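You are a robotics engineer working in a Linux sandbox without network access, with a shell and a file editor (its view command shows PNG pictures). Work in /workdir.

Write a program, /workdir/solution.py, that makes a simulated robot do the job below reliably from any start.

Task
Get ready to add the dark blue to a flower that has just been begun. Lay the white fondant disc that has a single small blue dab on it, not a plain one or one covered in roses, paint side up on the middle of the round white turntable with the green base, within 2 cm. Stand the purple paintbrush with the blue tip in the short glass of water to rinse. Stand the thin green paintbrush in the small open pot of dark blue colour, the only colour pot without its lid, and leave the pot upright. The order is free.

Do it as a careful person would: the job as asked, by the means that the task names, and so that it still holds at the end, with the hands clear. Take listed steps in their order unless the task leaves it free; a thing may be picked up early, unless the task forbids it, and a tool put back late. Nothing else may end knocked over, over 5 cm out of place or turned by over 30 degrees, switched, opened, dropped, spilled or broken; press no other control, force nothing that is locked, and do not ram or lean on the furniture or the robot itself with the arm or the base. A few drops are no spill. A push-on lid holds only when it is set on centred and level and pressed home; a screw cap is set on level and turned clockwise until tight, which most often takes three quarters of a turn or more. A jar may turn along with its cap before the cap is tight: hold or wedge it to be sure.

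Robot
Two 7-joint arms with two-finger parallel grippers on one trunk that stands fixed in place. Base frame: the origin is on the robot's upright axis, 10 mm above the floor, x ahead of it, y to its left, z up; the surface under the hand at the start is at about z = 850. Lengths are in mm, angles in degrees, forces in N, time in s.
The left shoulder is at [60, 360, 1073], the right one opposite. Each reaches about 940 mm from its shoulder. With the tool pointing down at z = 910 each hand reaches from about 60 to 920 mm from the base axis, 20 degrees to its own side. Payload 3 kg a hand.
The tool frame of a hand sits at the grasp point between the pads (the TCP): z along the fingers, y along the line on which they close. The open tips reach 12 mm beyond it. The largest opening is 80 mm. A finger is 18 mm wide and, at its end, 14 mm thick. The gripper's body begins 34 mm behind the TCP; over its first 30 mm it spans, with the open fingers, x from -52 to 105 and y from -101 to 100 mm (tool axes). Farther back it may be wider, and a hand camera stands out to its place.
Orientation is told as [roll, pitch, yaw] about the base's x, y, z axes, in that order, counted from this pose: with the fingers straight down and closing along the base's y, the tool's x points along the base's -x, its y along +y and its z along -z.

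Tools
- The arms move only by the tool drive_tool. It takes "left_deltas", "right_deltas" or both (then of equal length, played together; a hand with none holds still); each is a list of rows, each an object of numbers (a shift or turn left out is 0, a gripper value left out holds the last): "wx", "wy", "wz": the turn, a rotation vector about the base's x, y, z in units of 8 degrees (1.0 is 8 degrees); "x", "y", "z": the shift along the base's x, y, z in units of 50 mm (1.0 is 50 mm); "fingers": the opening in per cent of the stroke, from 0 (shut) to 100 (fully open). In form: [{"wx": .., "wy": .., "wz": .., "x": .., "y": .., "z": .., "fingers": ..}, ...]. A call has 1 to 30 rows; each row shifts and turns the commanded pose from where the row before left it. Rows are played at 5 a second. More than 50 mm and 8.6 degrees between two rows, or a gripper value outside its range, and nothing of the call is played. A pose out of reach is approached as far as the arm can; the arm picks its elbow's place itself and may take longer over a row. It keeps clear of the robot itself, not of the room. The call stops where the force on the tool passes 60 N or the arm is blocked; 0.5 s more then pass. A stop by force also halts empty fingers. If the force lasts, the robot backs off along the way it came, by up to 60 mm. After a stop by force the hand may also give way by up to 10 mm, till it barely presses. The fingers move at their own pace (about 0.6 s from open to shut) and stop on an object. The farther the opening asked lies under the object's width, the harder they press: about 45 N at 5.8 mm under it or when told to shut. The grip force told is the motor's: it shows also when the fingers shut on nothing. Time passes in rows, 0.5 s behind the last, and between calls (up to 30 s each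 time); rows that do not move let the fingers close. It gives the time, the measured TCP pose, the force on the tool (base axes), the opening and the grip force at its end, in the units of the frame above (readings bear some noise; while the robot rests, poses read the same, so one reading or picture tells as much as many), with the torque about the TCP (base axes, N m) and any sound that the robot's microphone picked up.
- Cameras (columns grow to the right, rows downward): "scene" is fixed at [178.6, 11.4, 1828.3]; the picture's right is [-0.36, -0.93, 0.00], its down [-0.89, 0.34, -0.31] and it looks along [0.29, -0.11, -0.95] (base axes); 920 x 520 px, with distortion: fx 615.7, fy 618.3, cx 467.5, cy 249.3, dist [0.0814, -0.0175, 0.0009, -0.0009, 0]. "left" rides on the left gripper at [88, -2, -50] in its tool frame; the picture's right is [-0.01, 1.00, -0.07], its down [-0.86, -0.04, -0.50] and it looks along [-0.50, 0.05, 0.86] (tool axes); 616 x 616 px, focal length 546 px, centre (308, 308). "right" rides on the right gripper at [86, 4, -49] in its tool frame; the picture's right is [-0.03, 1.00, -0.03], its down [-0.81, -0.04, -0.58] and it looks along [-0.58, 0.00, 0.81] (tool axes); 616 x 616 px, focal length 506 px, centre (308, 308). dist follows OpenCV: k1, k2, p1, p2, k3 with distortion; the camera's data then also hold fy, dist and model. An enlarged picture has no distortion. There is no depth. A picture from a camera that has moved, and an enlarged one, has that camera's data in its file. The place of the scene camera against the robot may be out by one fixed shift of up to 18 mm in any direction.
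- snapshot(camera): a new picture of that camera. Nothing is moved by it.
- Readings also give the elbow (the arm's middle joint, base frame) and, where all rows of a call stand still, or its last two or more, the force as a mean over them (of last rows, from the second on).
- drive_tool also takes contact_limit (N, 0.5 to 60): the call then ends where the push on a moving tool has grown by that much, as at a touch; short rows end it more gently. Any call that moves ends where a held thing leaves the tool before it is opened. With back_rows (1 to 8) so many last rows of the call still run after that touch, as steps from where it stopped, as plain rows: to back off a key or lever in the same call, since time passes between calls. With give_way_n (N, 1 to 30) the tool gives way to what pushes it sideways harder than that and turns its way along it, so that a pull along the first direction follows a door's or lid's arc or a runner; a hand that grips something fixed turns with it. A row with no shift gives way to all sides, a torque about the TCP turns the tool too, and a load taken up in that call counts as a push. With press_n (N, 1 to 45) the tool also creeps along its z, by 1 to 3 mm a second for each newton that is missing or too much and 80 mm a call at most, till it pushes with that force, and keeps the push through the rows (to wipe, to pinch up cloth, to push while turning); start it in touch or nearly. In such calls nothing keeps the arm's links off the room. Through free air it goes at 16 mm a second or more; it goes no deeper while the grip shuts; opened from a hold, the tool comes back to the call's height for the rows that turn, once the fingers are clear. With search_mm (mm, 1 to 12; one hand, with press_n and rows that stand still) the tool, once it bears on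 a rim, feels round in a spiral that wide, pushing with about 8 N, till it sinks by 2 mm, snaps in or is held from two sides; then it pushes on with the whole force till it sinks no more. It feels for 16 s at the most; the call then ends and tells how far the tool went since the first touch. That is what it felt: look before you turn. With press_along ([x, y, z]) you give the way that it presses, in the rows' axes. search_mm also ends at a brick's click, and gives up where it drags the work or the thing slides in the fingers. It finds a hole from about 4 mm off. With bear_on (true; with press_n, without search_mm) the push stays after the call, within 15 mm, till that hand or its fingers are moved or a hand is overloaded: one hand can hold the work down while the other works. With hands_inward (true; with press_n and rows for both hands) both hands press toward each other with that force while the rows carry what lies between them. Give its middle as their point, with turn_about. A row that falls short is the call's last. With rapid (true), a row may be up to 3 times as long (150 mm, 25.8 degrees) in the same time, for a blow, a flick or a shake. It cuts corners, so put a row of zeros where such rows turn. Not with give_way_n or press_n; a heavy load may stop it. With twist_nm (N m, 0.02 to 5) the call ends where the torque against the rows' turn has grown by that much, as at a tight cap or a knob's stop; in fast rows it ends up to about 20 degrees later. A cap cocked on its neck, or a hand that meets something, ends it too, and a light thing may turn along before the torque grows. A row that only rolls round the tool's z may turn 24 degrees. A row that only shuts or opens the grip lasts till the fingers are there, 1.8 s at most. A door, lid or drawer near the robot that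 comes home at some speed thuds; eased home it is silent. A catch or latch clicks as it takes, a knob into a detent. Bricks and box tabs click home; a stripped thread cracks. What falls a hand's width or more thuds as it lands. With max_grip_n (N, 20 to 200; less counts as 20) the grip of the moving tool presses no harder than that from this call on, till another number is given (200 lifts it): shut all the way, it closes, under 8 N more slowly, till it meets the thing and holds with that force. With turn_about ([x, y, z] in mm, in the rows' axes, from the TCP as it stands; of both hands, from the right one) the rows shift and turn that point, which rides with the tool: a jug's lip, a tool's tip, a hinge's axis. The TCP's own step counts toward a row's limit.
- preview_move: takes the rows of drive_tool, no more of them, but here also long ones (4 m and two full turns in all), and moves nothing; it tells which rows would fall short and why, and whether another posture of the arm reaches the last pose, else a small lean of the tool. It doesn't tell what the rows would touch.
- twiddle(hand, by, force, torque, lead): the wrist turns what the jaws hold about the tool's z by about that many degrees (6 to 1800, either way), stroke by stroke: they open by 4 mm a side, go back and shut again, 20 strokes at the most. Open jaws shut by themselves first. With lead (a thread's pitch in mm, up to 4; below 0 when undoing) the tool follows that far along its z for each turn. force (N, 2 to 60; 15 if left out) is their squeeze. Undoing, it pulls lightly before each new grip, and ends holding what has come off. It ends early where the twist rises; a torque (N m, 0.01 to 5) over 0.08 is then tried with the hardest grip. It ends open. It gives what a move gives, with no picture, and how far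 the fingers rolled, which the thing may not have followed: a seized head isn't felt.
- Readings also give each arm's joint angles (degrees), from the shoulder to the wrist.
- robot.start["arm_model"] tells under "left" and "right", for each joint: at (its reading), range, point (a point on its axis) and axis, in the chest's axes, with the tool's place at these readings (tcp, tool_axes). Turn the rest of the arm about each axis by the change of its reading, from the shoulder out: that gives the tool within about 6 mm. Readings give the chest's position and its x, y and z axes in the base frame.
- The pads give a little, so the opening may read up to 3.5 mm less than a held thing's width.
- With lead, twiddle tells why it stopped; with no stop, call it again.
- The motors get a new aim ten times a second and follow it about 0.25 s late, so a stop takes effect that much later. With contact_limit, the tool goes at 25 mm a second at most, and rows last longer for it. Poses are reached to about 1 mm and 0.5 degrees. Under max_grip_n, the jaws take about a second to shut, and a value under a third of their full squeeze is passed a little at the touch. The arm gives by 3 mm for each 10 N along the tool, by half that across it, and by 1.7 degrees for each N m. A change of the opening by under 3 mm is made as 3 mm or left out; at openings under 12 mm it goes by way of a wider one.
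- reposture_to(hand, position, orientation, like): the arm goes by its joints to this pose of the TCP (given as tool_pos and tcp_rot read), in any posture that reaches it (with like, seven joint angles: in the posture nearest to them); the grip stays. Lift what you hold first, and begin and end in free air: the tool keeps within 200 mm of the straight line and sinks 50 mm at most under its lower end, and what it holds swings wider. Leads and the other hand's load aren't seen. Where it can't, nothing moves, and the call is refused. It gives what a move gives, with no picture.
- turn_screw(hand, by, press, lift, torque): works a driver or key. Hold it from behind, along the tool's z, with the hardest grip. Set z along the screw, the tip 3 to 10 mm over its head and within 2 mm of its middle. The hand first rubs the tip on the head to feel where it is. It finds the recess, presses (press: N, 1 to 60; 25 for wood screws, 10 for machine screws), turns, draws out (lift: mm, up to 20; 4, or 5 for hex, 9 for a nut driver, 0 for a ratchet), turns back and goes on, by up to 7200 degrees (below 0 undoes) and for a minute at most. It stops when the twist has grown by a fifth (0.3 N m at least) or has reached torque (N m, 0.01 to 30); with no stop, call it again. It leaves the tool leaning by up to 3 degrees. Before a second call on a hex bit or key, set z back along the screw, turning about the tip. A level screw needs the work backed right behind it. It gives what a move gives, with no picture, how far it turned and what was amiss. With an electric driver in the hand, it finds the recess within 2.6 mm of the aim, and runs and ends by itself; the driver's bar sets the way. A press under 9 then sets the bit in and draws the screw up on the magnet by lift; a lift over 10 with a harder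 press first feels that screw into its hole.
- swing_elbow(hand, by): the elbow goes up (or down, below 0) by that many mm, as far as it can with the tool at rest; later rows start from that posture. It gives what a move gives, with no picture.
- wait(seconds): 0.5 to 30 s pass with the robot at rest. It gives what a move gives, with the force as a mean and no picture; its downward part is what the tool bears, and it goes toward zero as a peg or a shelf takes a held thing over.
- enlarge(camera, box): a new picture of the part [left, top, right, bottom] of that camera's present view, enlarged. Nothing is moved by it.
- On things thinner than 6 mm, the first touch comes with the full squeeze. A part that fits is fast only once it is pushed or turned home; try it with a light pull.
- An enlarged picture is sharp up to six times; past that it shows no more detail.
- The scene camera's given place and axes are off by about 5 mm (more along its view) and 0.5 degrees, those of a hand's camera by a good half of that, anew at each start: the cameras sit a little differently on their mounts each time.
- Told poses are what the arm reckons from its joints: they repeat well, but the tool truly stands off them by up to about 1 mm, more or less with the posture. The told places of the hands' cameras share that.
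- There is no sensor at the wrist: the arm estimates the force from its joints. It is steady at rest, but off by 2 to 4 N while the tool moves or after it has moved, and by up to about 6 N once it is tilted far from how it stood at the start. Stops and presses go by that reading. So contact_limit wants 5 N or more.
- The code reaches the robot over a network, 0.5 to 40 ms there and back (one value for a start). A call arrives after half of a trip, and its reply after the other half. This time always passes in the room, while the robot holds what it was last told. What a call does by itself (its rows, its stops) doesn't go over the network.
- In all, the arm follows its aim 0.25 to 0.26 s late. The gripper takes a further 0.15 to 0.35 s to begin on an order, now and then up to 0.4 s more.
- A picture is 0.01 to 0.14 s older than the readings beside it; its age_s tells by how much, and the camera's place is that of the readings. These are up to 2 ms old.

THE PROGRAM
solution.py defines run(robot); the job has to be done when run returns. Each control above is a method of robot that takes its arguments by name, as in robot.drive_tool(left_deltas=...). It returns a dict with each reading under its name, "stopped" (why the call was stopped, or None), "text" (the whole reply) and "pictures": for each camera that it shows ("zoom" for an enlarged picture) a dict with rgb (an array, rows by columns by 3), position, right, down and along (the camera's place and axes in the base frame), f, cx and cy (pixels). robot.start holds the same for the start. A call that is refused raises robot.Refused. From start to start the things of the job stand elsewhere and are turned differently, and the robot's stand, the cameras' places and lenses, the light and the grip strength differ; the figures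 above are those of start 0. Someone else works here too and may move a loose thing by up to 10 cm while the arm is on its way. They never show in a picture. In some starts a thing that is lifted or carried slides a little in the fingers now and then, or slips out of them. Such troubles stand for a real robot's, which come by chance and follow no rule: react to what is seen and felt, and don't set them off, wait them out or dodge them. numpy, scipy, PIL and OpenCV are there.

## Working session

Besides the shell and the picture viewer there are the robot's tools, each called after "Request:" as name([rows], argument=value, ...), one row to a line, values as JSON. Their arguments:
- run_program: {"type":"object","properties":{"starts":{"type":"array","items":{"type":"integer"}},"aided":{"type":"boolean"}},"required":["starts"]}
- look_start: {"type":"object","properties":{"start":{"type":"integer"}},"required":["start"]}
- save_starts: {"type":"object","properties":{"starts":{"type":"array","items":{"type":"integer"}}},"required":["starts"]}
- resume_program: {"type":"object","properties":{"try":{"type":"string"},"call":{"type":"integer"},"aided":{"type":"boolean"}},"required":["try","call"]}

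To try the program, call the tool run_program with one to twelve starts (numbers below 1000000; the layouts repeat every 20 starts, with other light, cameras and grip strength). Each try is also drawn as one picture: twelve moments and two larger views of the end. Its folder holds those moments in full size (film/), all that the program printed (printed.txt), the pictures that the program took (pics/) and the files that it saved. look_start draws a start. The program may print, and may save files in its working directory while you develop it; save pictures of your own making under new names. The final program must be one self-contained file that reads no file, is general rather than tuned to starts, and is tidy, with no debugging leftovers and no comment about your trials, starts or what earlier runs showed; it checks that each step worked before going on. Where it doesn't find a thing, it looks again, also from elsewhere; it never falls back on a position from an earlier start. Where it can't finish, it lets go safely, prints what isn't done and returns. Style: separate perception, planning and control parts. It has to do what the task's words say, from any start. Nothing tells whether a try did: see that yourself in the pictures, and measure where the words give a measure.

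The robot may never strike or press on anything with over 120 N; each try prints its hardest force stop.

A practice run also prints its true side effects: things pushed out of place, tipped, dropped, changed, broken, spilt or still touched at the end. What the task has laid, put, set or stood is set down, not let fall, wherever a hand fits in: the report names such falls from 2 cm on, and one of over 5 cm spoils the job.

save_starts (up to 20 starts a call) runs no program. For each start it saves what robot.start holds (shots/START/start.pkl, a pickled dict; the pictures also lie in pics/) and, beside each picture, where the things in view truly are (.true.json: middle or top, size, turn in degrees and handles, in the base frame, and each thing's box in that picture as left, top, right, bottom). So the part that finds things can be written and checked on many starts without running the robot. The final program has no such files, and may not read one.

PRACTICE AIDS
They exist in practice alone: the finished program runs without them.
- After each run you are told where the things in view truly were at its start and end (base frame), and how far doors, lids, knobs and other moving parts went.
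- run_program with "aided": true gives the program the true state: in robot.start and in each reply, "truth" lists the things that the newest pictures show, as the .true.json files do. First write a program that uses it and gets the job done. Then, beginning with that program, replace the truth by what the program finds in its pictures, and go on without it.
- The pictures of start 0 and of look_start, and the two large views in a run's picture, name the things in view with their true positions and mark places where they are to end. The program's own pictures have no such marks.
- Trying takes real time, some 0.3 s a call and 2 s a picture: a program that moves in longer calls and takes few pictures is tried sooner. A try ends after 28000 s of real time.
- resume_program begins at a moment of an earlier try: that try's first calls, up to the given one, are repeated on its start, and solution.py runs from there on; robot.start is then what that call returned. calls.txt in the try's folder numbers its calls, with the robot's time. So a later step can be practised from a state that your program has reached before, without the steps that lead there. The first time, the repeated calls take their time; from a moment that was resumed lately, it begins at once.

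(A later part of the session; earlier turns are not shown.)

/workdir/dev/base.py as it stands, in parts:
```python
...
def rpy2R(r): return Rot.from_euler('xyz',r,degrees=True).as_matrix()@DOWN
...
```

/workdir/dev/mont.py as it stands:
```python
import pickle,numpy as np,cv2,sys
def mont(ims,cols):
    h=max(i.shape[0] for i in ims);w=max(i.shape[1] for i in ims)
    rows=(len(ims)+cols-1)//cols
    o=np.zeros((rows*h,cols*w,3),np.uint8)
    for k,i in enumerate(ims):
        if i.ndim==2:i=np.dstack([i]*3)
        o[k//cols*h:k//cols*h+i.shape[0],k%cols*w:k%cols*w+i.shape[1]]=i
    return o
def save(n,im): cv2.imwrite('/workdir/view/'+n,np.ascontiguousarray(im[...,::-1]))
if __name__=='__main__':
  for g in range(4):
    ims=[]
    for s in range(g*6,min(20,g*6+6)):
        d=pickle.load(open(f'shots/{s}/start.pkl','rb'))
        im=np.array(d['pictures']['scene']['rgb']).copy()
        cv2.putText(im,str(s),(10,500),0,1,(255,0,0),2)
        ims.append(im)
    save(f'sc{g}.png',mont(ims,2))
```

Request:
run_program(starts=[1,2,8,14], aided=true)

```text
start 1: the program ran to its end; ended at 36 s after 22 calls; force stops 1, the hardest at 60 N; side effects: none; picture: runs/004_start1/film.png
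truly, at the start (base frame, mm): part-painted topper middle [529.0, 24.0, 854.0], turned 60.0 degrees; turntable top top [450.0, -329.0, 902.0], turned -91.0 degrees; purple paintbrush middle [643.0, -129.0, 856.0], turned -57.0 degrees; water glass middle [393.0, -102.0, 892.0], turned 155.0 degrees; green liner brush middle [456.0, 197.0, 856.0], turned -91.0 degrees; gel colour pot middle [374.0, 17.0, 870.0], turned 155.0 degrees; turntable plate middle [450.0, -329.0, 896.0], turned to -0.0 degrees (shut 0.0, open 360.0); orange wash brush middle [615.0, -432.0, 856.0], turned 178.0 degrees; pink dusting brush middle [621.0, -478.0, 856.0], turned 174.0 degrees; fondant lump middle [611.0, 310.0, 863.0]; paint palette middle [712.0, 80.0, 859.0], turned -120.0 degrees; cocktail stick middle [720.0, 262.0, 857.0], turned 10.0 degrees; cocktail stick middle [733.0, 264.0, 857.0], turned 11.0 degrees; stick dish middle [739.0, 266.0, 856.0], turned -80.0 degrees; cocktail stick middle [745.0, 267.0, 857.0], turned 10.0 degrees; cocktail stick middle [759.0, 269.0, 857.0], turned 12.0 degrees
truly, at the end (base frame, mm): part-painted topper middle [524.0, -60.0, 854.0], turned 60.0 degrees; turntable top top [450.0, -329.0, 902.0], turned -91.0 degrees; purple paintbrush middle [643.0, -129.0, 856.0], turned -57.0 degrees; water glass middle [393.0, -102.0, 892.0], turned 155.0 degrees; green liner brush middle [456.0, 197.0, 856.0], turned -91.0 degrees; paint palette middle [712.0, 80.0, 859.0], turned -120.0 degrees; plain topper middle [690.0, -95.0, 854.0], turned -103.0 degrees; fondant lump middle [611.0, 310.0, 863.0]; cocktail stick middle [720.0, 262.0, 857.0], turned 10.0 degrees; pink lid middle [821.0, -94.0, 886.0], turned -94.0 degrees; gel colour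 pot middle [821.0, -94.0, 870.0], turned -94.0 degrees; white lid middle [842.0, -36.0, 886.0], turned -77.0 degrees; cocktail stick middle [733.0, 264.0, 857.0], turned 11.0 degrees; gel colour pot middle [842.0, -36.0, 870.0], turned -77.0 degrees; gold dust pan middle [735.0, -220.0, 858.0], turned -116.0 degrees; stick dish middle [739.0, 266.0, 856.0], turned -80.0 degrees
truly, parts that move: turntable plate turns from 0 (shut) to 360 (open) degrees: -0 at the start, -0 to -0 on the way, -0 at the end
-1.0] w 79.9 0.1
right 5.0 [529.2, 23.7, 1015.1] [0.1, 0.1, -20.0] [17.8, 14.0, 22.9, 110.0, -6.3, 57.2, 63.6] F [1.9, 0.3, -0.6] w 79.9 0.0
right 6.9 [528.2, 24.0, 925.1] [0.0, 0.1, -20.0] [19.3, 21.3, 21.0, 114.3, -10.3, 46.2, 66.2] F [3.3, -0.2, -0.8] w 79.9 0.0
right 7.8 [529.1, 24.3, 874.3] [0.0, 0.1, -20.0] [20.7, 26.7, 19.2, 114.7, -12.9, 40.7, 67.9] F [2.1, -0.5, 0.2] w 79.9 0.1
STOP stopped in row 7 (right hand): the force on the tool passed its limit at 60 N (the readings are from after the stop); the commanded pose is now the measured one
right 9.6 [529.2, 24.1, 867.5] [-0.5, -0.3, -20.1] [21.4, 27.5, 18.5, 114.5, -13.8, 40.4, 68.7] F [1.1, 0.9, -2.3] w 79.9 0.1
right 10.3 [529.2, 24.3, 868.5] [0.2, 0.2, -20.1] [20.8, 27.4, 19.0, 114.7, -13.0, 39.9, 67.9] F [2.0, 2.4, -0.5] w 79.9 0.1
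right 12.0 [529.3, 24.4, 868.5] [0.2, 0.2, -20.1] [20.8, 27.3, 19.0, 114.7, -13.0, 39.9, 67.9] F [2.0, 2.3, -0.5] w 74.0 0.0
right 13.5 [529.3, 24.4, 868.5] [0.2, 0.2, -20.1] [20.8, 27.3, 19.0, 114.7, -13.0, 39.9, 67.9] F [2.0, 2.3, -0.4] w 69.9 0.1
right 15.0 [529.3, 24.4, 868.5] [0.2, 0.2, -20.1] [20.8, 27.3, 19.0, 114.7, -13.0, 39.9, 67.9] F [1.9, 2.3, -0.4] w 67.0 0.2
right 16.2 [529.1, 24.6, 883.5] [0.2, 0.2, -20.1] [20.5, 25.7, 19.5, 114.7, -12.1, 41.5, 67.4] F [0.6, 2.6, -1.0] w 67.0 0.0
{'name': 'part-painted topper', 'centre': [524.0, -60.0, 854.0], 'size': [68.0, 70.0, 4.0], 'yaw': 60.0, 'tilt': 0, 'foot_top_z': [852.0, 856.0]}
right 21.7 [529.2, 24.6, 883.4] [0.2, 0.2, -20.1] [20.5, 25.7, 19.5, 114.7, -12.2, 41.5, 67.4] F [0.7, 2.6, -0.9] w 67.0 0.0
right 27.2 [529.2, 24.6, 883.4] [0.2, 0.2, -20.1] [20.5, 25.7, 19.5, 114.7, -12.2, 41.5, 67.4] F [0.7, 2.6, -1.0] w 67.0 0.1
right 32.7 [529.2, 24.6, 883.4] [0.2, 0.2, -20.1] [20.5, 25.7, 19.5, 114.7, -12.2, 41.5, 67.4] F [0.7, 2.5, -1.1] w 67.0 0.0
{'name': 'part-painted topper', 'centre': [524.0, -60.0, 854.0], 'size': [68.0, 70.0, 4.0], 'yaw': 60.0, 'tilt': 0, 'foot_top_z': [852.0, 856.0]}
right 33.8 [529.3, 24.4, 868.4] [-0.3, 0.0, -20.1] [21.3, 27.4, 18.6, 114.5, -13.4, 40.3, 68.3] F [0.6, -0.3, -1.1] w 67.0 0.0
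right 35.5 [529.3, 24.4, 868.4] [-0.2, 0.0, -19.6] [21.2, 27.4, 18.7, 114.5, -13.4, 40.3, 67.9] F [0.5, -0.4, -1.1] w 79.9 0.0
right 36.5 [529.5, 24.3, 929.3] [0.0, -0.2, -20.1] [20.1, 21.0, 20.3, 114.0, -10.1, 46.6, 66.2] F [1.5, 2.4, -2.9] w 79.9 0.0
{'name': 'part-painted topper', 'centre': [524.0, -60.0, 854.0], 'size': [68.0, 70.0, 4.0], 'yaw': 60.0, 'tilt': 0, 'foot_top_z': [852.0, 856.0]}

start 2: the program ran to its end; ended at 36 s after 22 calls; force stops 0; side effects: none; picture: runs/004_start2/film.png
truly, at the start (base frame, mm): part-painted topper middle [540.0, -24.0, 855.0], turned 171.0 degrees; turntable top top [496.0, -275.0, 902.0], turned -92.0 degrees; purple paintbrush middle [695.0, -81.0, 856.0], turned -59.0 degrees; water glass middle [657.0, -221.0, 892.0], turned 50.0 degrees; green liner brush middle [517.0, 251.0, 856.0], turned -92.0 degrees; gel colour pot middle [580.0, 76.0, 870.0], turned -126.0 degrees; turntable plate middle [496.0, -275.0, 897.0], turned to -0.0 degrees (shut 0.0, open 360.0); icing turntable middle [496.0, -275.0, 871.0], turned -92.0 degrees; orange wash brush middle [659.0, -383.0, 856.0], turned 177.0 degrees; fondant lump middle [675.0, 359.0, 863.0]; paint palette middle [770.0, 130.0, 860.0], turned -44.0 degrees; pink dusting brush middle [663.0, -428.0, 856.0], turned 173.0 degrees; gold dust pan middle [772.0, -209.0, 859.0], turned -62.0 degrees; cocktail stick middle [758.0, 306.0, 857.0], turned -34.0 degrees; cocktail stick middle [769.0, 298.0, 857.0], turned -34.0 degrees; stick dish middle [774.0, 295.0, 857.0], turned -124.0 degrees
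truly, at the end (base frame, mm): part-painted topper middle [539.0, -24.0, 855.0], turned 171.0 degrees; turntable top top [496.0, -275.0, 902.0], turned -92.0 degrees; purple paintbrush middle [695.0, -81.0, 856.0], turned -59.0 degrees; water glass middle [657.0, -221.0, 892.0], turned 50.0 degrees; green liner brush middle [517.0, 251.0, 856.0], turned -92.0 degrees; gel colour pot middle [580.0, 76.0, 870.0], turned -126.0 degrees; plain topper middle [729.0, -40.0, 855.0], turned -90.0 degrees; turntable plate middle [496.0, -275.0, 897.0], turned to -0.0 degrees (shut 0.0, open 360.0); icing turntable middle [496.0, -275.0, 871.0], turned -92.0 degrees; paint palette middle [770.0, 130.0, 860.0], turned -44.0 degrees; gold dust pan middle [772.0, -209.0, 859.0], turned -62.0 degrees; pink lid middle [873.0, -50.0, 886.0], turned -96.0 degrees; gel colour pot middle [873.0, -50.0, 870.0], turned -96.0 degrees; white lid middle [897.0, 7.0, 886.0], turned -78.0 degrees; green lid middle [890.0, -109.0, 886.0], turned -105.0 degrees; gel colour pot middle [897.0, 7.0, 870.0], turned -78.0 degrees
truly, parts that move: turntable plate turns from 0 (shut) to 360 (open) degrees: -0 at the start, -0 to -0 on the way, -0 at the end
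 3.5 [539.6, -23.6, 1015.7] [-0.2, 0.2, -19.9] [14.7, 10.4, 21.2, 114.4, -4.5, 56.2, 58.0] F [-0.6, -1.5, 0.0] w 80.0 0.1
right 4.7 [539.6, -23.8, 924.1] [0.3, -0.3, -19.8] [16.0, 18.0, 19.5, 119.2, -8.7, 43.7, 60.8] F [0.4, 0.1, 1.1] w 80.0 0.1
right 5.7 [540.8, -24.2, 875.5] [-0.2, -0.2, -20.3] [17.5, 23.5, 17.7, 119.3, -11.6, 38.8, 63.2] F [0.0, -0.7, 0.1] w 80.0 0.1
STOP stopped in row 8 (right hand): the force on the tool changed by as much as was asked; the commanded pose now lies on the row's line, as far along as the tool got
right 7.7 [540.3, -23.7, 864.4] [0.0, 0.1, -20.3] [17.6, 24.8, 17.4, 119.3, -11.8, 37.6, 63.2] F [-0.5, 0.9, 2.1] w 80.0 0.0
right 8.5 [540.5, -23.7, 865.5] [0.0, 0.1, -19.8] [17.5, 24.7, 17.6, 119.3, -11.8, 37.7, 62.7] F [-0.6, 0.7, 1.6] w 80.0 0.1
right 10.4 [540.4, -23.7, 865.6] [0.0, 0.1, -19.8] [17.5, 24.7, 17.6, 119.3, -11.8, 37.8, 62.7] F [-0.6, 0.9, 1.5] w 72.0 0.1
right 12.0 [540.4, -23.7, 865.6] [0.0, 0.1, -19.8] [17.5, 24.7, 17.6, 119.3, -11.8, 37.7, 62.7] F [-0.7, 0.8, 1.5] w 69.1 0.7
right 13.7 [540.4, -23.7, 865.6] [-0.1, 0.1, -19.8] [17.5, 24.7, 17.6, 119.3, -11.8, 37.8, 62.7] F [-0.6, 0.7, 1.6] w 66.8 4.2
right 14.9 [540.3, -23.9, 880.1] [0.0, 0.1, -19.8] [17.2, 22.9, 18.0, 119.3, -10.9, 39.3, 62.1] F [0.2, -0.8, -0.9] w 66.8 4.3
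{'name': 'part-painted topper', 'centre': [540.0, -24.0, 869.0], 'size': [68.0, 70.0, 4.0], 'yaw': 171.0, 'tilt': 0, 'foot_top_z': [867.0, 871.0]}
right 20.5 [540.3, -23.8, 880.2] [0.0, 0.1, -19.8] [17.2, 23.0, 18.0, 119.3, -10.9, 39.3, 62.1] F [0.1, -0.8, -0.9] w 66.8 4.0
right 26.0 [540.3, -23.8, 880.2] [0.0, 0.1, -19.8] [17.2, 23.0, 18.0, 119.3, -10.9, 39.3, 62.1] F [0.1, -1.0, -1.0] w 66.8 4.2
right 31.6 [540.3, -23.8, 880.2] [0.0, 0.1, -19.8] [17.2, 23.0, 18.0, 119.3, -10.9, 39.3, 62.1] F [-0.1, -0.8, -0.8] w 66.8 4.6
{'name': 'part-painted topper', 'centre': [540.0, -24.0, 869.0], 'size': [68.0, 70.0, 4.0], 'yaw': 171.0, 'tilt': 0, 'foot_top_z': [867.0, 871.0]}
right 32.8 [540.1, -23.4, 865.1] [0.0, 0.1, -20.3] [17.7, 24.6, 17.4, 119.3, -11.6, 37.7, 63.2] F [-0.1, -0.7, 2.3] w 66.8 3.6
right 34.5 [540.1, -23.4, 865.1] [-0.1, 0.1, -20.3] [17.7, 24.6, 17.4, 119.3, -11.6, 37.7, 63.2] F [-0.1, -0.9, 1.8] w 79.8 0.2
right 35.4 [540.5, -25.1, 925.9] [0.4, 0.0, -19.8] [16.2, 17.8, 19.2, 119.1, -8.0, 44.0, 60.1] F [0.8, -0.2, -2.0] w 79.8 0.0
{'name': 'part-painted topper', 'centre': [539.0, -24.0, 855.0], 'size': [68.0, 70.0, 4.0], 'yaw': 171.0, 'tilt': 0, 'foot_top_z': [852.0, 857.0]}

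start 8: the program ran to its end; ended at 35 s after 22 calls; force stops 0; side effects: none; picture: runs/004_start8/film.png
truly, at the start (base frame, mm): part-painted topper middle [558.0, -5.0, 854.0], turned -5.0 degrees; turntable top top [493.0, -314.0, 902.0], turned -93.0 degrees; purple paintbrush middle [694.0, -123.0, 856.0], turned -60.0 degrees; water glass middle [429.0, -78.0, 892.0], turned 5.0 degrees; green liner brush middle [521.0, 212.0, 856.0], turned -93.0 degrees; gel colour pot middle [365.0, -166.0, 870.0], turned 76.0 degrees; turntable plate middle [493.0, -314.0, 896.0], turned to -0.0 degrees (shut 0.0, open 360.0); icing turntable middle [493.0, -314.0, 871.0], turned -93.0 degrees; orange wash brush middle [654.0, -424.0, 856.0], turned 176.0 degrees; pink dusting brush middle [657.0, -470.0, 856.0], turned 172.0 degrees; gold dust pan middle [783.0, -309.0, 858.0], turned -51.0 degrees; purple lid middle [865.0, -268.0, 886.0], turned -82.0 degrees; plain topper middle [735.0, -94.0, 854.0], turned -63.0 degrees
truly, at the end (base frame, mm): part-painted topper middle [558.0, -5.0, 854.0], turned -6.0 degrees; purple paintbrush middle [694.0, -123.0, 856.0], turned -60.0 degrees; water glass middle [429.0, -78.0, 892.0], turned 5.0 degrees; green liner brush middle [521.0, 212.0, 856.0], turned -93.0 degrees; gel colour pot middle [365.0, -166.0, 870.0], turned 76.0 degrees; plain topper middle [735.0, -94.0, 854.0], turned -63.0 degrees; paint palette middle [773.0, 67.0, 859.0], turned -100.0 degrees; turntable plate middle [493.0, -314.0, 896.0], turned to -0.0 degrees (shut 0.0, open 360.0); icing turntable middle [493.0, -314.0, 871.0], turned -93.0 degrees; pink lid middle [873.0, -95.0, 886.0], turned -97.0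 degrees; gel colour pot middle [873.0, -95.0, 870.0], turned -97.0 degrees; white lid middle [897.0, -38.0, 886.0], turned -79.0 degrees; gel colour pot middle [897.0, -38.0, 870.0], turned -79.0 degrees; fondant lump middle [680.0, 318.0, 863.0]; fondant ring middle [651.0, 505.0, 865.0], turned -65.0 degrees; green lid middle [889.0, -154.0, 886.0], turned -106.0 degrees
truly, parts that move: turntable plate turns from 0 (shut) to 360 (open) degrees: -0 at the start, -0 to -0 on the way, -0 at the end
F [-0.1, -1.4, 0.5] w 80.0 0.1
right 4.1 [557.7, -4.1, 1015.2] [0.0, 0.0, 10.1] [19.2, 14.6, 17.5, 108.6, -5.2, 57.5, 28.9] F [0.6, -0.2, 0.7] w 80.0 0.1
right 5.2 [558.2, -5.2, 924.9] [0.2, 0.0, 10.1] [20.1, 21.7, 16.2, 113.0, -8.0, 46.3, 30.6] F [-1.2, 0.7, 0.7] w 80.0 0.1
right 6.2 [557.7, -5.7, 875.3] [0.2, 0.0, 10.1] [21.0, 26.6, 14.9, 113.8, -10.0, 40.7, 31.9] F [-1.7, 0.7, 0.2] w 80.0 0.1
STOP stopped in row 7 (right hand): the force on the tool changed by as much as was asked; the commanded pose now lies on the row's line, as far along as the tool got
right 8.1 [557.8, -4.8, 865.6] [-0.1, 0.1, 9.7] [21.5, 27.8, 14.5, 113.6, -10.5, 40.0, 32.8] F [-0.8, -0.7, 1.8] w 80.0 0.0
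right 8.8 [557.9, -4.8, 866.9] [-0.1, 0.1, 10.2] [21.4, 27.7, 14.6, 113.5, -10.6, 40.2, 32.3] F [0.6, -0.4, 1.3] w 80.0 0.0
right 10.8 [557.9, -4.9, 866.9] [-0.1, 0.1, 10.2] [21.4, 27.7, 14.6, 113.5, -10.6, 40.2, 32.3] F [0.5, -0.4, 1.2] w 72.0 0.2
right 12.3 [557.9, -4.9, 866.9] [-0.1, 0.1, 10.2] [21.4, 27.7, 14.6, 113.5, -10.6, 40.2, 32.3] F [0.5, -0.4, 1.2] w 68.3 0.8
right 13.5 [557.9, -4.9, 866.9] [-0.1, 0.1, 10.2] [21.4, 27.7, 14.6, 113.5, -10.6, 40.1, 32.3] F [0.3, -0.2, 1.3] w 65.8 7.1
right 14.6 [558.0, -5.2, 881.3] [-0.1, 0.1, 10.2] [21.1, 26.1, 14.9, 113.5, -9.9, 41.7, 31.9] F [-0.1, 0.6, 0.7] w 65.8 7.2
{'name': 'part-painted topper', 'centre': [558.0, -5.0, 869.0], 'size': [68.0, 70.0, 4.0], 'yaw': -5.0, 'tilt': 0, 'foot_top_z': [867.0, 871.0]}
right 20.2 [557.9, -5.1, 881.1] [-0.1, 0.1, 10.2] [21.1, 26.1, 14.9, 113.5, -10.0, 41.7, 31.9] F [-0.3, 0.5, 0.7] w 65.8 7.1
right 25.7 [557.9, -5.1, 881.1] [-0.1, 0.1, 10.2] [21.1, 26.1, 14.9, 113.5, -10.0, 41.7, 31.9] F [-0.4, 0.6, 0.5] w 65.8 7.2
right 31.2 [557.9, -5.0, 881.1] [-0.1, 0.1, 10.2] [21.1, 26.1, 14.9, 113.5, -10.0, 41.7, 31.9] F [-0.4, 0.6, 0.6] w 65.8 6.9
{'name': 'part-painted topper', 'centre': [558.0, -5.0, 869.0], 'size': [68.0, 70.0, 4.0], 'yaw': -5.0, 'tilt': 0, 'foot_top_z': [867.0, 871.0]}
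right 32.4 [557.9, -5.0, 867.8] [0.3, -0.1, 9.7] [21.2, 27.5, 14.7, 113.8, -10.1, 39.7, 32.3] F [-1.5, -0.4, 0.6] w 65.8 6.3
right 34.1 [557.9, -5.0, 867.8] [0.3, -0.1, 9.7] [21.2, 27.4, 14.7, 113.8, -10.1, 39.7, 32.3] F [-1.2, -0.3, 0.8] w 79.8 0.1
right 35.1 [557.9, -4.9, 926.7] [-0.1, -0.1, 10.3] [20.5, 21.5, 15.9, 112.9, -8.1, 46.6, 30.6] F [-2.5, -1.3, -1.3] w 79.8 0.0
{'name': 'part-painted topper', 'centre': [558.0, -5.0, 854.0], 'size': [68.0, 70.0, 4.0], 'yaw': -6.0, 'tilt': 0, 'foot_top_z': [852.0, 856.0]}

start 14: the program ran to its end; ended at 38 s after 23 calls; force stops 0; side effects: none; picture: runs/004_start14/film.png
truly, at the start (base frame, mm): part-painted topper middle [582.0, 38.0, 859.0], turned -112.0 degrees; turntable top top [497.0, -310.0, 907.0], turned -92.0 degrees; purple paintbrush middle [696.0, -116.0, 861.0], turned -59.0 degrees; water glass middle [571.0, -116.0, 897.0], turned 25.0 degrees; green liner brush middle [519.0, 216.0, 861.0], turned -92.0 degrees; gel colour pot middle [410.0, -182.0, 875.0], turned 68.0 degrees; turntable plate middle [497.0, -310.0, 901.0], turned to 0.0 degrees (shut 0.0, open 360.0); fondant lump middle [677.0, 324.0, 868.0]; orange wash brush middle [659.0, -418.0, 861.0], turned 177.0 degrees; paint palette middle [786.0, 94.0, 864.0], turned -93.0 degrees; cocktail stick middle [793.0, 274.0, 862.0], turned -60.0 degrees; cocktail stick middle [786.0, 287.0, 862.0], turned -61.0 degrees; cocktail stick middle [800.0, 261.0, 862.0], turned -62.0 degrees; pink dusting brush middle [663.0, -464.0, 861.0], turned 173.0 degrees; cocktail stick middle [808.0, 247.0, 862.0], turned -60.0 degrees; stick dish middle [797.0, 268.0, 861.0], turned -151.0 degrees
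truly, at the end (base frame, mm): part-painted topper middle [582.0, 39.0, 859.0], turned -112.0 degrees; turntable top top [497.0, -310.0, 907.0], turned -92.0 degrees; purple paintbrush middle [696.0, -116.0, 861.0], turned -59.0 degrees; water glass middle [571.0, -116.0, 897.0], turned 25.0 degrees; green liner brush middle [519.0, 216.0, 861.0], turned -92.0 degrees; gel colour pot middle [410.0, -182.0, 875.0], turned 68.0 degrees; plain topper middle [741.0, -78.0, 859.0], turned -128.0 degrees; paint palette middle [786.0, 94.0, 864.0], turned -93.0 degrees; fondant lump middle [677.0, 324.0, 868.0]; cocktail stick middle [808.0, 247.0, 862.0], turned -60.0 degrees; pink lid middle [874.0, -86.0, 891.0], turned -96.0 degrees; cocktail stick middle [800.0, 261.0, 862.0], turned -62.0 degrees; gel colour pot middle [874.0, -86.0, 875.0], turned -96.0 degrees; stick dish middle [797.0, 268.0, 861.0], turned -151.0 degrees; white lid middle [898.0, -29.0, 891.0], turned -79.0 degrees; cocktail stick middle [793.0, 274.0, 862.0], turned -60.0 degrees
truly, parts that move: turntable plate turns from 0 (shut) to 360 (open) degrees: 0 at the start, 0 to 0 on the way, 0 at the end

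right 5.5 [581.4, 37.6, 930.4] [0.2, -0.1, -59.9] [25.7, 27.8, 13.0, 102.0, -7.9, 50.9, 102.1] F [-3.1, 0.5, -0.3] w 79.9 0.0
right 6.5 [582.7, 38.5, 880.1] [0.2, -0.1, -59.9] [26.5, 32.6, 11.9, 102.5, -9.1, 45.7, 102.8] F [-2.1, 0.6, 1.9] w 79.9 0.1
STOP stopped in row 10 (right hand): the force on the tool changed by as much as was asked; the commanded pose now lies on the row's line, as far along as the tool got
right 9.0 [583.2, 38.1, 869.2] [-0.1, 0.2, -59.9] [26.6, 33.8, 11.8, 102.3, -8.9, 45.0, 102.6] F [-2.0, 1.4, 0.9] w 79.9 0.0
right 9.8 [581.8, 38.3, 869.3] [-0.2, 0.3, -59.9] [26.6, 33.7, 11.8, 102.4, -8.8, 45.0, 102.6] F [-0.3, 1.9, 0.2] w 79.9 0.1
right 11.7 [581.9, 37.4, 869.3] [-0.2, 0.3, -60.4] [26.6, 33.5, 11.7, 102.6, -8.7, 44.9, 103.0] F [-1.5, 1.0, -0.3] w 72.9 0.1
right 13.2 [581.9, 37.4, 869.3] [-0.2, 0.3, -60.4] [26.6, 33.5, 11.7, 102.6, -8.7, 44.9, 103.0] F [-1.5, 1.1, -0.4] w 69.9 0.2
right 14.8 [581.9, 37.4, 869.3] [-0.2, 0.3, -60.4] [26.6, 33.5, 11.7, 102.6, -8.7, 44.9, 103.0] F [-1.5, 1.1, -0.3] w 67.7 2.4
right 16.7 [581.9, 37.2, 870.4] [-0.2, 0.3, -60.4] [26.6, 33.4, 11.7, 102.6, -8.7, 45.1, 103.0] F [-3.4, 1.6, 0.2] w 65.5 7.8
right 17.9 [581.6, 37.6, 884.4] [0.1, 0.0, -59.9] [26.6, 31.9, 11.8, 102.8, -8.7, 46.0, 102.7] F [-1.8, 0.8, -1.9] w 65.5 7.0
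{'name': 'part-painted topper', 'centre': [581.0, 39.0, 874.0], 'size': [68.0, 70.0, 4.0], 'yaw': -112.0, 'tilt': 1, 'foot_top_z': [870.0, 877.0]}
right 23.5 [581.6, 37.6, 884.3] [0.2, 0.0, -59.9] [26.6, 31.9, 11.8, 102.8, -8.7, 46.0, 102.7] F [-1.8, 0.9, -1.7] w 65.5 7.5
right 29.0 [581.6, 37.6, 884.3] [0.2, 0.0, -59.9] [26.6, 31.9, 11.8, 102.8, -8.7, 46.0, 102.7] F [-1.8, 0.9, -1.7] w 65.5 7.5
right 34.5 [581.6, 37.6, 884.3] [0.2, 0.0, -59.9] [26.6, 31.9, 11.8, 102.8, -8.7, 46.0, 102.7] F [-1.8, 0.9, -1.6] w 65.5 7.6
{'name': 'part-painted topper', 'centre': [581.0, 39.0, 874.0], 'size': [68.0, 70.0, 4.0], 'yaw': -112.0, 'tilt': 1, 'foot_top_z': [870.0, 877.0]}
right 35.7 [582.0, 37.8, 871.3] [0.2, -0.1, -59.9] [26.9, 33.3, 11.5, 102.8, -9.0, 44.6, 102.8] F [-0.8, 0.4, 0.8] w 65.5 7.8
right 37.5 [582.0, 37.8, 871.4] [0.2, -0.1, -59.9] [26.9, 33.3, 11.5, 102.8, -9.1, 44.6, 102.8] F [-0.7, 0.4, 1.0] w 79.5 0.1
right 38.4 [581.9, 36.4, 929.5] [0.0, -0.1, -59.9] [26.3, 27.8, 12.2, 102.0, -7.4, 51.0, 101.7] F [-0.8, 0.5, 0.2] w 79.5 0.1
{'name': 'part-painted topper', 'centre': [582.0, 39.0, 859.0], 'size': [68.0, 70.0, 4.0], 'yaw': -112.0, 'tilt': 0, 'foot_top_z': [857.0, 861.0]}
```

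```bash
cd /workdir
cd dev; python3 -c "
from mont import *
ims=[]
for r,s in [('004_start1',0),('004_start1',1),('004_start2',1),('003_start1',2),('004_start2',3),('003_start1',8)]:
    d=pickle.load(open(f'../runs/{r}/snap{s:02d}.pkl','rb'))
    print([t['centre'] for t in d['truth'] if 'part' in t['name']])
    ims.append(np.array(list(d['pictures'].values())[0]['rgb']))
save('h.png',mont(ims,3))
import numpy as np
from base import *
A=[]
for s in range(20):
    d=pickle.load(open(f'../shots/{s}/start.pkl','rb'))
    for h in ('left','right'):
        p=d['pictures'][h];R=rpy2R(d[h+'_tcp_rot']);a=R.T@p['along'];r=R.T@p['right']
        A.append(np.r_[R.T@(p['position']-d[h+'_tool_pos']),np.degrees(np.arctan2(-a[0],a[2])),np.degrees(a[1]),np.degrees(r[0]),p['f'],'dist' in p,p['rgb'].shape[0]])
A=np.array(A);print(A.min(0).round(1),A.max(0).round(1))
"
```

```text
[[529.0, 24.0, 854.0]]
[[529.0, 24.0, 854.0]]
[[540.0, -24.0, 855.0]]
[[529.0, 24.0, 854.0]]
[[540.0, -24.0, 869.0]]
[]
[ 85.4  -5.8 -54.2  29.4  -4.1  -6.  449.6   0.  616. ] [ 94.9   6.4 -46.5  38.9   4.1   6.2 562.1   0.  616. ]
```

View /workdir/view/h.png

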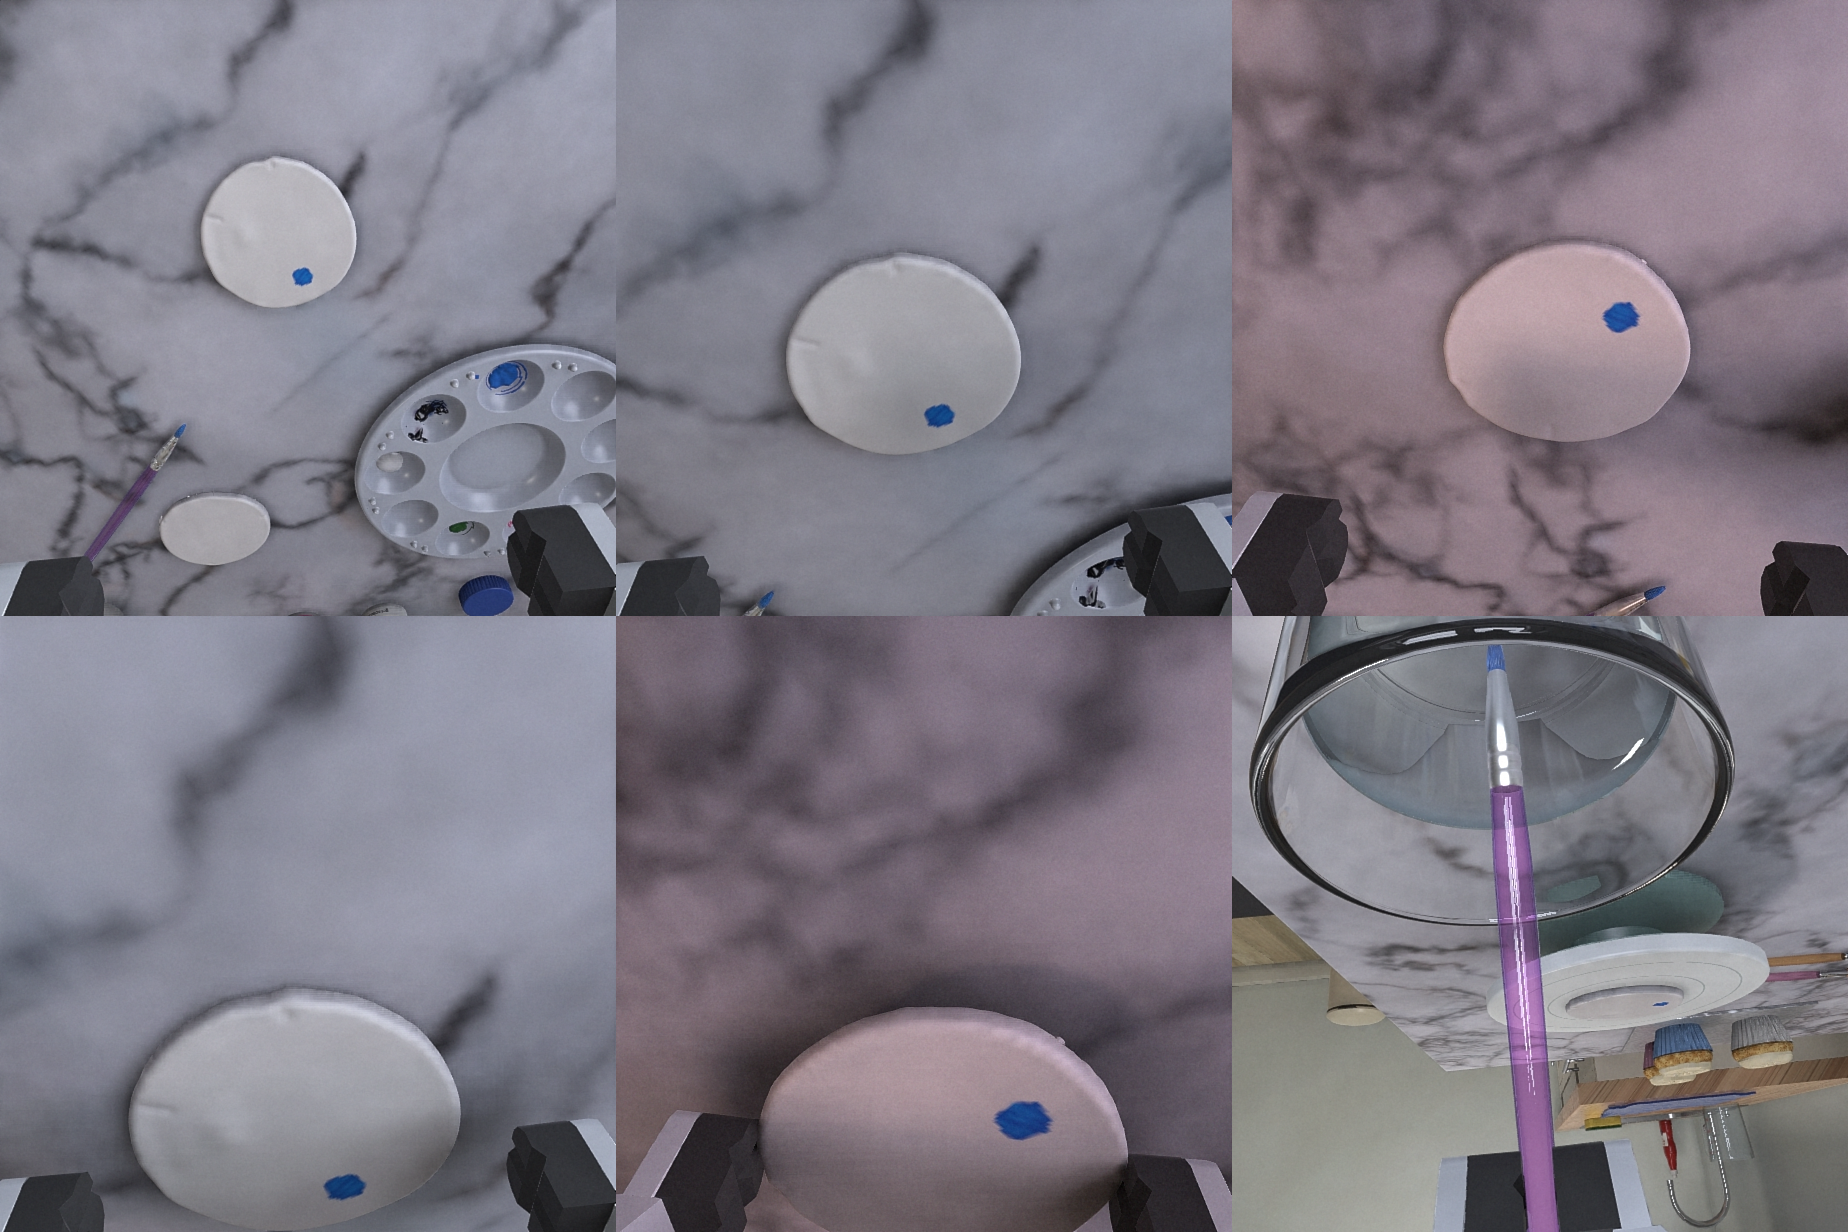

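```bash
cd /workdir
mkdir -p src; cat > src/00_head.py <<'E'
"""Lay the dabbed fondant disc on the turntable, stand the purple brush in the
water glass and the green brush in the open colour pot.

Parts: geometry, perception (calibration and finding things), planning (arm
model, clearances, choice of grasps), control (moves and grips) and the job,
which looks, acts, checks and tries again.  Lengths are in mm, angles in degrees.
"""
import itertools
from dataclasses import dataclass, field, replace

import cv2
import numpy as np
from scipy import ndimage, optimize
from scipy.spatial.transform import Rotation

E
cat > src/10_geometry.py <<'E'

# =============================================================================
# Geometry
# =============================================================================

UP = np.array([0.0, 0.0, 1.0])
TOOL_DOWN = np.diag([-1.0, 1.0, -1.0])
HANDS = ("left", "right")


def unit(v):
    return v / np.linalg.norm(v, axis=-1, keepdims=True)


def sin(angle):
    return np.sin(np.radians(angle))


def cos(angle):
    return np.cos(np.radians(angle))


def heading(angle):
    """The level unit vector(s) at that angle from the base's x."""
    return np.stack([cos(angle), sin(angle), np.zeros(np.shape(angle))], -1)


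def bearing(v):
    return np.degrees(np.arctan2(v[..., 1], v[..., 0]))


def wrap(angle):
    return (angle + 180.0) % 360.0 - 180.0


def level_gap(a, b):
    return np.linalg.norm((np.asarray(a)[..., :2] - np.asarray(b)[..., :2]), axis=-1)


def at_height(point, z):
    return np.array([point[0], point[1], z], float)


def turn(vector):
    """The rotation matrix of a rotation vector."""
    return Rotation.from_rotvec(vector, degrees=True).as_matrix()


def turn_between(start, end):
    return Rotation.from_matrix(end @ np.swapaxes(start, -1, -2)).as_rotvec(degrees=True)


def axes_from(x, z):
    return np.column_stack([x, np.cross(z, x), z])


def tool_axes(lean, yaw):
    """The tool pointing down, turned by yaw, then leant by a level rotation vector."""
    return turn(lean) @ turn(UP * yaw) @ TOOL_DOWN


def lean_and_yaw(axes):
    """The inverse of tool_axes, for one orientation or a stack of them."""
    side = np.cross(-UP, axes[..., 2])
    size = np.linalg.norm(side, axis=-1, keepdims=True)
    lean = side / np.maximum(size, 1e-9) * np.degrees(np.arctan2(size, -axes[..., 2:, 2]))
    return lean, bearing(-(turn(-lean) @ axes)[..., 0])


def box_corners(box):
    return np.array(list(itertools.product(*box)), float)


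@dataclass
class Pose:
    """A frame: its origin and its axes (as columns)."""
    origin: np.ndarray
    axes: np.ndarray

    def to_base(self, points):
        return np.asarray(points) @ self.axes.T + self.origin

    def to_local(self, points):
        return (np.asarray(points) - self.origin) @ self.axes

    def shifted(self, shift):
        return Pose(self.origin + shift, self.axes)

    def backed(self, distance):
        """This pose drawn back along its own z."""
        return self.shifted(-distance * self.axes[:, 2])

    def inverse(self):
        return Pose(-self.origin @ self.axes, self.axes.T)

    def __matmul__(self, other):
        return Pose(self.to_base(other.origin), self.axes @ other.axes)


# The hand as boxes ((x from, to), (y from, to), (z from, to)) in the tool frame.
FINGER_REACH = 12.0
FINGER_HALF_WIDTH = 9.0
FULL_OPENING = 80.0
HAND_BODY = (
    ((-22, 22), (-102, 102), (-60, -34)),
    ((-32, 32), (-104, 104), (-110, -60)),
    ((-53, -22), (-19, 19), (-90, -47)),
    ((74, 118), (-24, 24), (-90, -46)),
    ((22, 80), (-10, 10), (-105, -70)),
    ((-46, 46), (-92, 92), (-155, -105)),
)


def finger_boxes(opening):
    boxes = []
    for side in (-1, 1):
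        for thickness, half_width, z in ((14, FINGER_HALF_WIDTH, (-8, FINGER_REACH)), (27, 11, (-34, -8))):
            y = sorted((side * opening / 2, side * (opening / 2 + thickness)))
            boxes.append(((-half_width, half_width), tuple(y), z))
    return boxes

E
cat > src/40_arm.py <<'E'

# =============================================================================
# Planning
# =============================================================================

class Arm:
    """The kinematics of one arm, worked out for many poses at once with the elbow up."""

    FREE_JOINTS = [0, 1, 3, 4, 5, 6]
    LEAST_ELBOW_BEND = 38.0
    LEAST_WRIST_BEND = 12.0

    def __init__(self, model, chest):
        self.at = np.array(model["at"])
        self.limits = np.array(model["range"])
        self.limits[3, 0] = self.LEAST_ELBOW_BEND
        self.limits[5, 0] = self.LEAST_WRIST_BEND
        self.points = chest.to_base(model["point"])
        self.directions = unit(np.array(model["axis"]) @ chest.axes.T)
        self.tool = chest @ Pose(np.array(model["tcp"]), np.array(model["tool_axes"]).T)
        self.shoulder = self.points[0]
        self.side = np.sign(self.shoulder[1])
        self.wrist_depth = -self.tool.to_local(self.points[5])[2]
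        self.shoulder_sense = np.sign(self.directions[0, 2])
        self.roll_sense = -np.sign(self.directions[6] @ self.tool.axes[:, 2])

    def forward(self, joints):
        """Joint points, joint axes, tool origins and tool axes for rows of joint angles."""
        rotation = np.tile(np.eye(3), (len(joints), 1, 1))
        shift = np.zeros((len(joints), 3))
        points, directions = [], []
        for point, direction, angle in zip(self.points, self.directions, (joints - self.at).T):
            points.append(rotation @ point + shift)
            directions.append(rotation @ direction)
            rotation = rotation @ turn(angle[:, None] * direction)
            shift = points[-1] - rotation @ point
        return (np.stack(points, 1), np.stack(directions, 1),
                rotation @ self.tool.origin + shift, rotation @ self.tool.axes)

    def swing(self, origins, axes):
        """The bearing of the wrist from the shoulder."""
        return bearing(origins - self.wrist_depth * axes[..., 2] - self.shoulder)

    def attitude(self, origins, axes):
        """Lean and yaw, with the yaw counted the way round that the last joint can turn."""
        lean, yaw = lean_and_yaw(axes)
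        middle = self.swing(origins, axes) + self.roll_sense * self.limits[6].mean()
        return lean, middle + wrap(yaw - middle)

    def solve(self, poses):
        """For each pose the joint points and the least angle left to a limit (< 0: out of reach)."""
        origins = np.array([pose.origin for pose in poses])
        axes = np.array([pose.axes for pose in poses])
        swing = self.swing(origins, axes)
        joints = np.tile([0.0, 10.0, 0.0, 115.0, 0.0, 60.0, 0.0], (len(poses), 1))
        joints[:, 0] = self.shoulder_sense * swing
        joints[:, 6] = self.roll_sense * (self.attitude(origins, axes)[1] - swing)
        for _ in range(14):
            points, directions, tcp, tool = self.forward(joints)
            miss = np.hstack([(origins - tcp) / 300, np.radians(turn_between(tool, axes))])
            rates = np.concatenate([np.cross(directions, tcp[:, None] - points) / 300, directions], 2)
            rates = rates[:, self.FREE_JOINTS]
            step = np.linalg.solve(rates @ rates.transpose(0, 2, 1) + 0.002 * np.eye(6), rates @ miss[..., None])
            step = np.degrees(step[..., 0])
            joints[:, self.FREE_JOINTS] += step / np.maximum(1, np.abs(step).max(1, keepdims=True) / 20)
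        slack = np.minimum(joints - self.limits[:, 0], self.limits[:, 1] - joints).min(1)
        return points, np.where(np.linalg.norm(miss, axis=1) < 0.004, slack, -90.0)

    def between(self, start, end, fractions):
        """Poses on the way from start to end."""
        (lean0, yaw0), (lean1, yaw1) = (self.attitude(pose.origin, pose.axes) for pose in (start, end))
        return [Pose(start.origin + f * (end.origin - start.origin),
                     tool_axes(lean0 + f * (lean1 - lean0), yaw0 + f * (yaw1 - yaw0))) for f in fractions]

    def turning(self, start, end):
        """How far the tool turns, at most, on the way from start to end."""
        (lean0, yaw0), (lean1, yaw1) = (self.attitude(pose.origin, pose.axes) for pose in (start, end))
        return np.linalg.norm(lean1 - lean0) + abs(yaw1 - yaw0)

E
cat > dev/recorder.py <<'E'


class _Recorder:
    def __init__(self, robot):
        self._r = robot; self.Refused = robot.Refused; self.start = robot.start
        self._f = open('log.pkl', 'wb'); self._put('start', {}, robot.start)
    def _put(self, name, k, r):
        import pickle
        pickle.dump((name, k, r), self._f); self._f.flush()
    def __getattr__(self, name):
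        def call(**k):
            r = getattr(self._r, name)(**k); self._put(name, k, r); return r
        return call
_run = run
def run(robot):
    import contextlib, traceback
    with open('out.txt', 'w') as f, contextlib.redirect_stdout(f):
        try: _run(_Recorder(robot))
        except Exception: traceback.print_exc(file=f)
    print(open('out.txt').read()[-150:])
E
cat src/00_head.py src/10_geometry.py src/40_arm.py > solution.py; cat >> solution.py <<'E'
def run(robot):
    S=robot.start; last=[S]
    chest=Pose(np.array(S['chest position']),np.array(S['chest axes']).T)
    arms={h:Arm(S['arm_model'][h],chest) for h in HANDS}
    def pose(h,r=None):
        r=r or last[0]
        return Pose(np.array(r[h+'_tool_pos']),Rotation.from_euler('xyz',r[h+'_tcp_rot'],degrees=True).as_matrix()@TOOL_DOWN)
    mount={}
    for h in HANDS:
        p=S['pictures'][h]; mount[h]=pose(h).inverse()@Pose(p['position'],np.column_stack([p['right'],p['down'],p['along']]))
    def go(h,end):
        st=pose(h); n=int(max(np.linalg.norm(end.origin-st.origin)/45,arms[h].turning(st,end)/8))+1
        ps=arms[h].between(st,end,np.linspace(0,1,n+1))
        rows=[dict(zip(['x','y','z','wx','wy','wz'],map(float,np.r_[(b.origin-a.origin)/50,turn_between(a.axes,b.axes)/8]))) for a,b in zip(ps,ps[1:])]+[{}]*2
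        for i in range(0,len(rows),30): last[0]=robot.drive_tool(**{h+'_deltas':rows[i:i+30]})
        print(h,arms[h].solve([end])[1].round(),(pose(h).origin-end.origin).round(1),last[0][h+'_joint angles'],last[0]['stopped'])
    def view(h,t,d,yaw,slant):
        al=heading(yaw)*sin(slant)-UP*cos(slant)
        return Pose(np.array(t)-al*d,axes_from(heading(yaw+90),al))@mount[h].inverse()
    park={h:Pose(np.array([300,360*arms[h].side,1230.]),TOOL_DOWN) for h in HANDS}
    for h in HANDS: go(h,park[h])
    robot.snapshot(camera='scene')
    for h in HANDS:
        s=arms[h].side
        for (x,y,d,yaw,sl) in [(520,230,470,0,16),(560,130,440,-85,30),(600,170,430,-160,8),(520,-40,450,-40,14)]:
            go(h,view(h,[x,y*s,860],d,yaw*s,sl)); robot.snapshot(camera=h)
        for n in (['green liner brush','gel colour pot'] if h=='left' else ['part-painted topper','purple paintbrush','water glass','turntable plate']):
            c=next(t for t in S['truth'] if t['name']==n)['centre']
            az=bearing(np.array(c)-arms[h].shoulder)
            for yaw in ([-20,-130] if 'gl' in n or 'pot' in n else [-90]):
                v=view(h,c,270,az+yaw*s,18)
                if arms[h].solve([v])[1][0]>0: go(h,v); robot.snapshot(camera=h)
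        go(h,park[h])
E
cat dev/recorder.py >> solution.py
```

```text
(no output)
```

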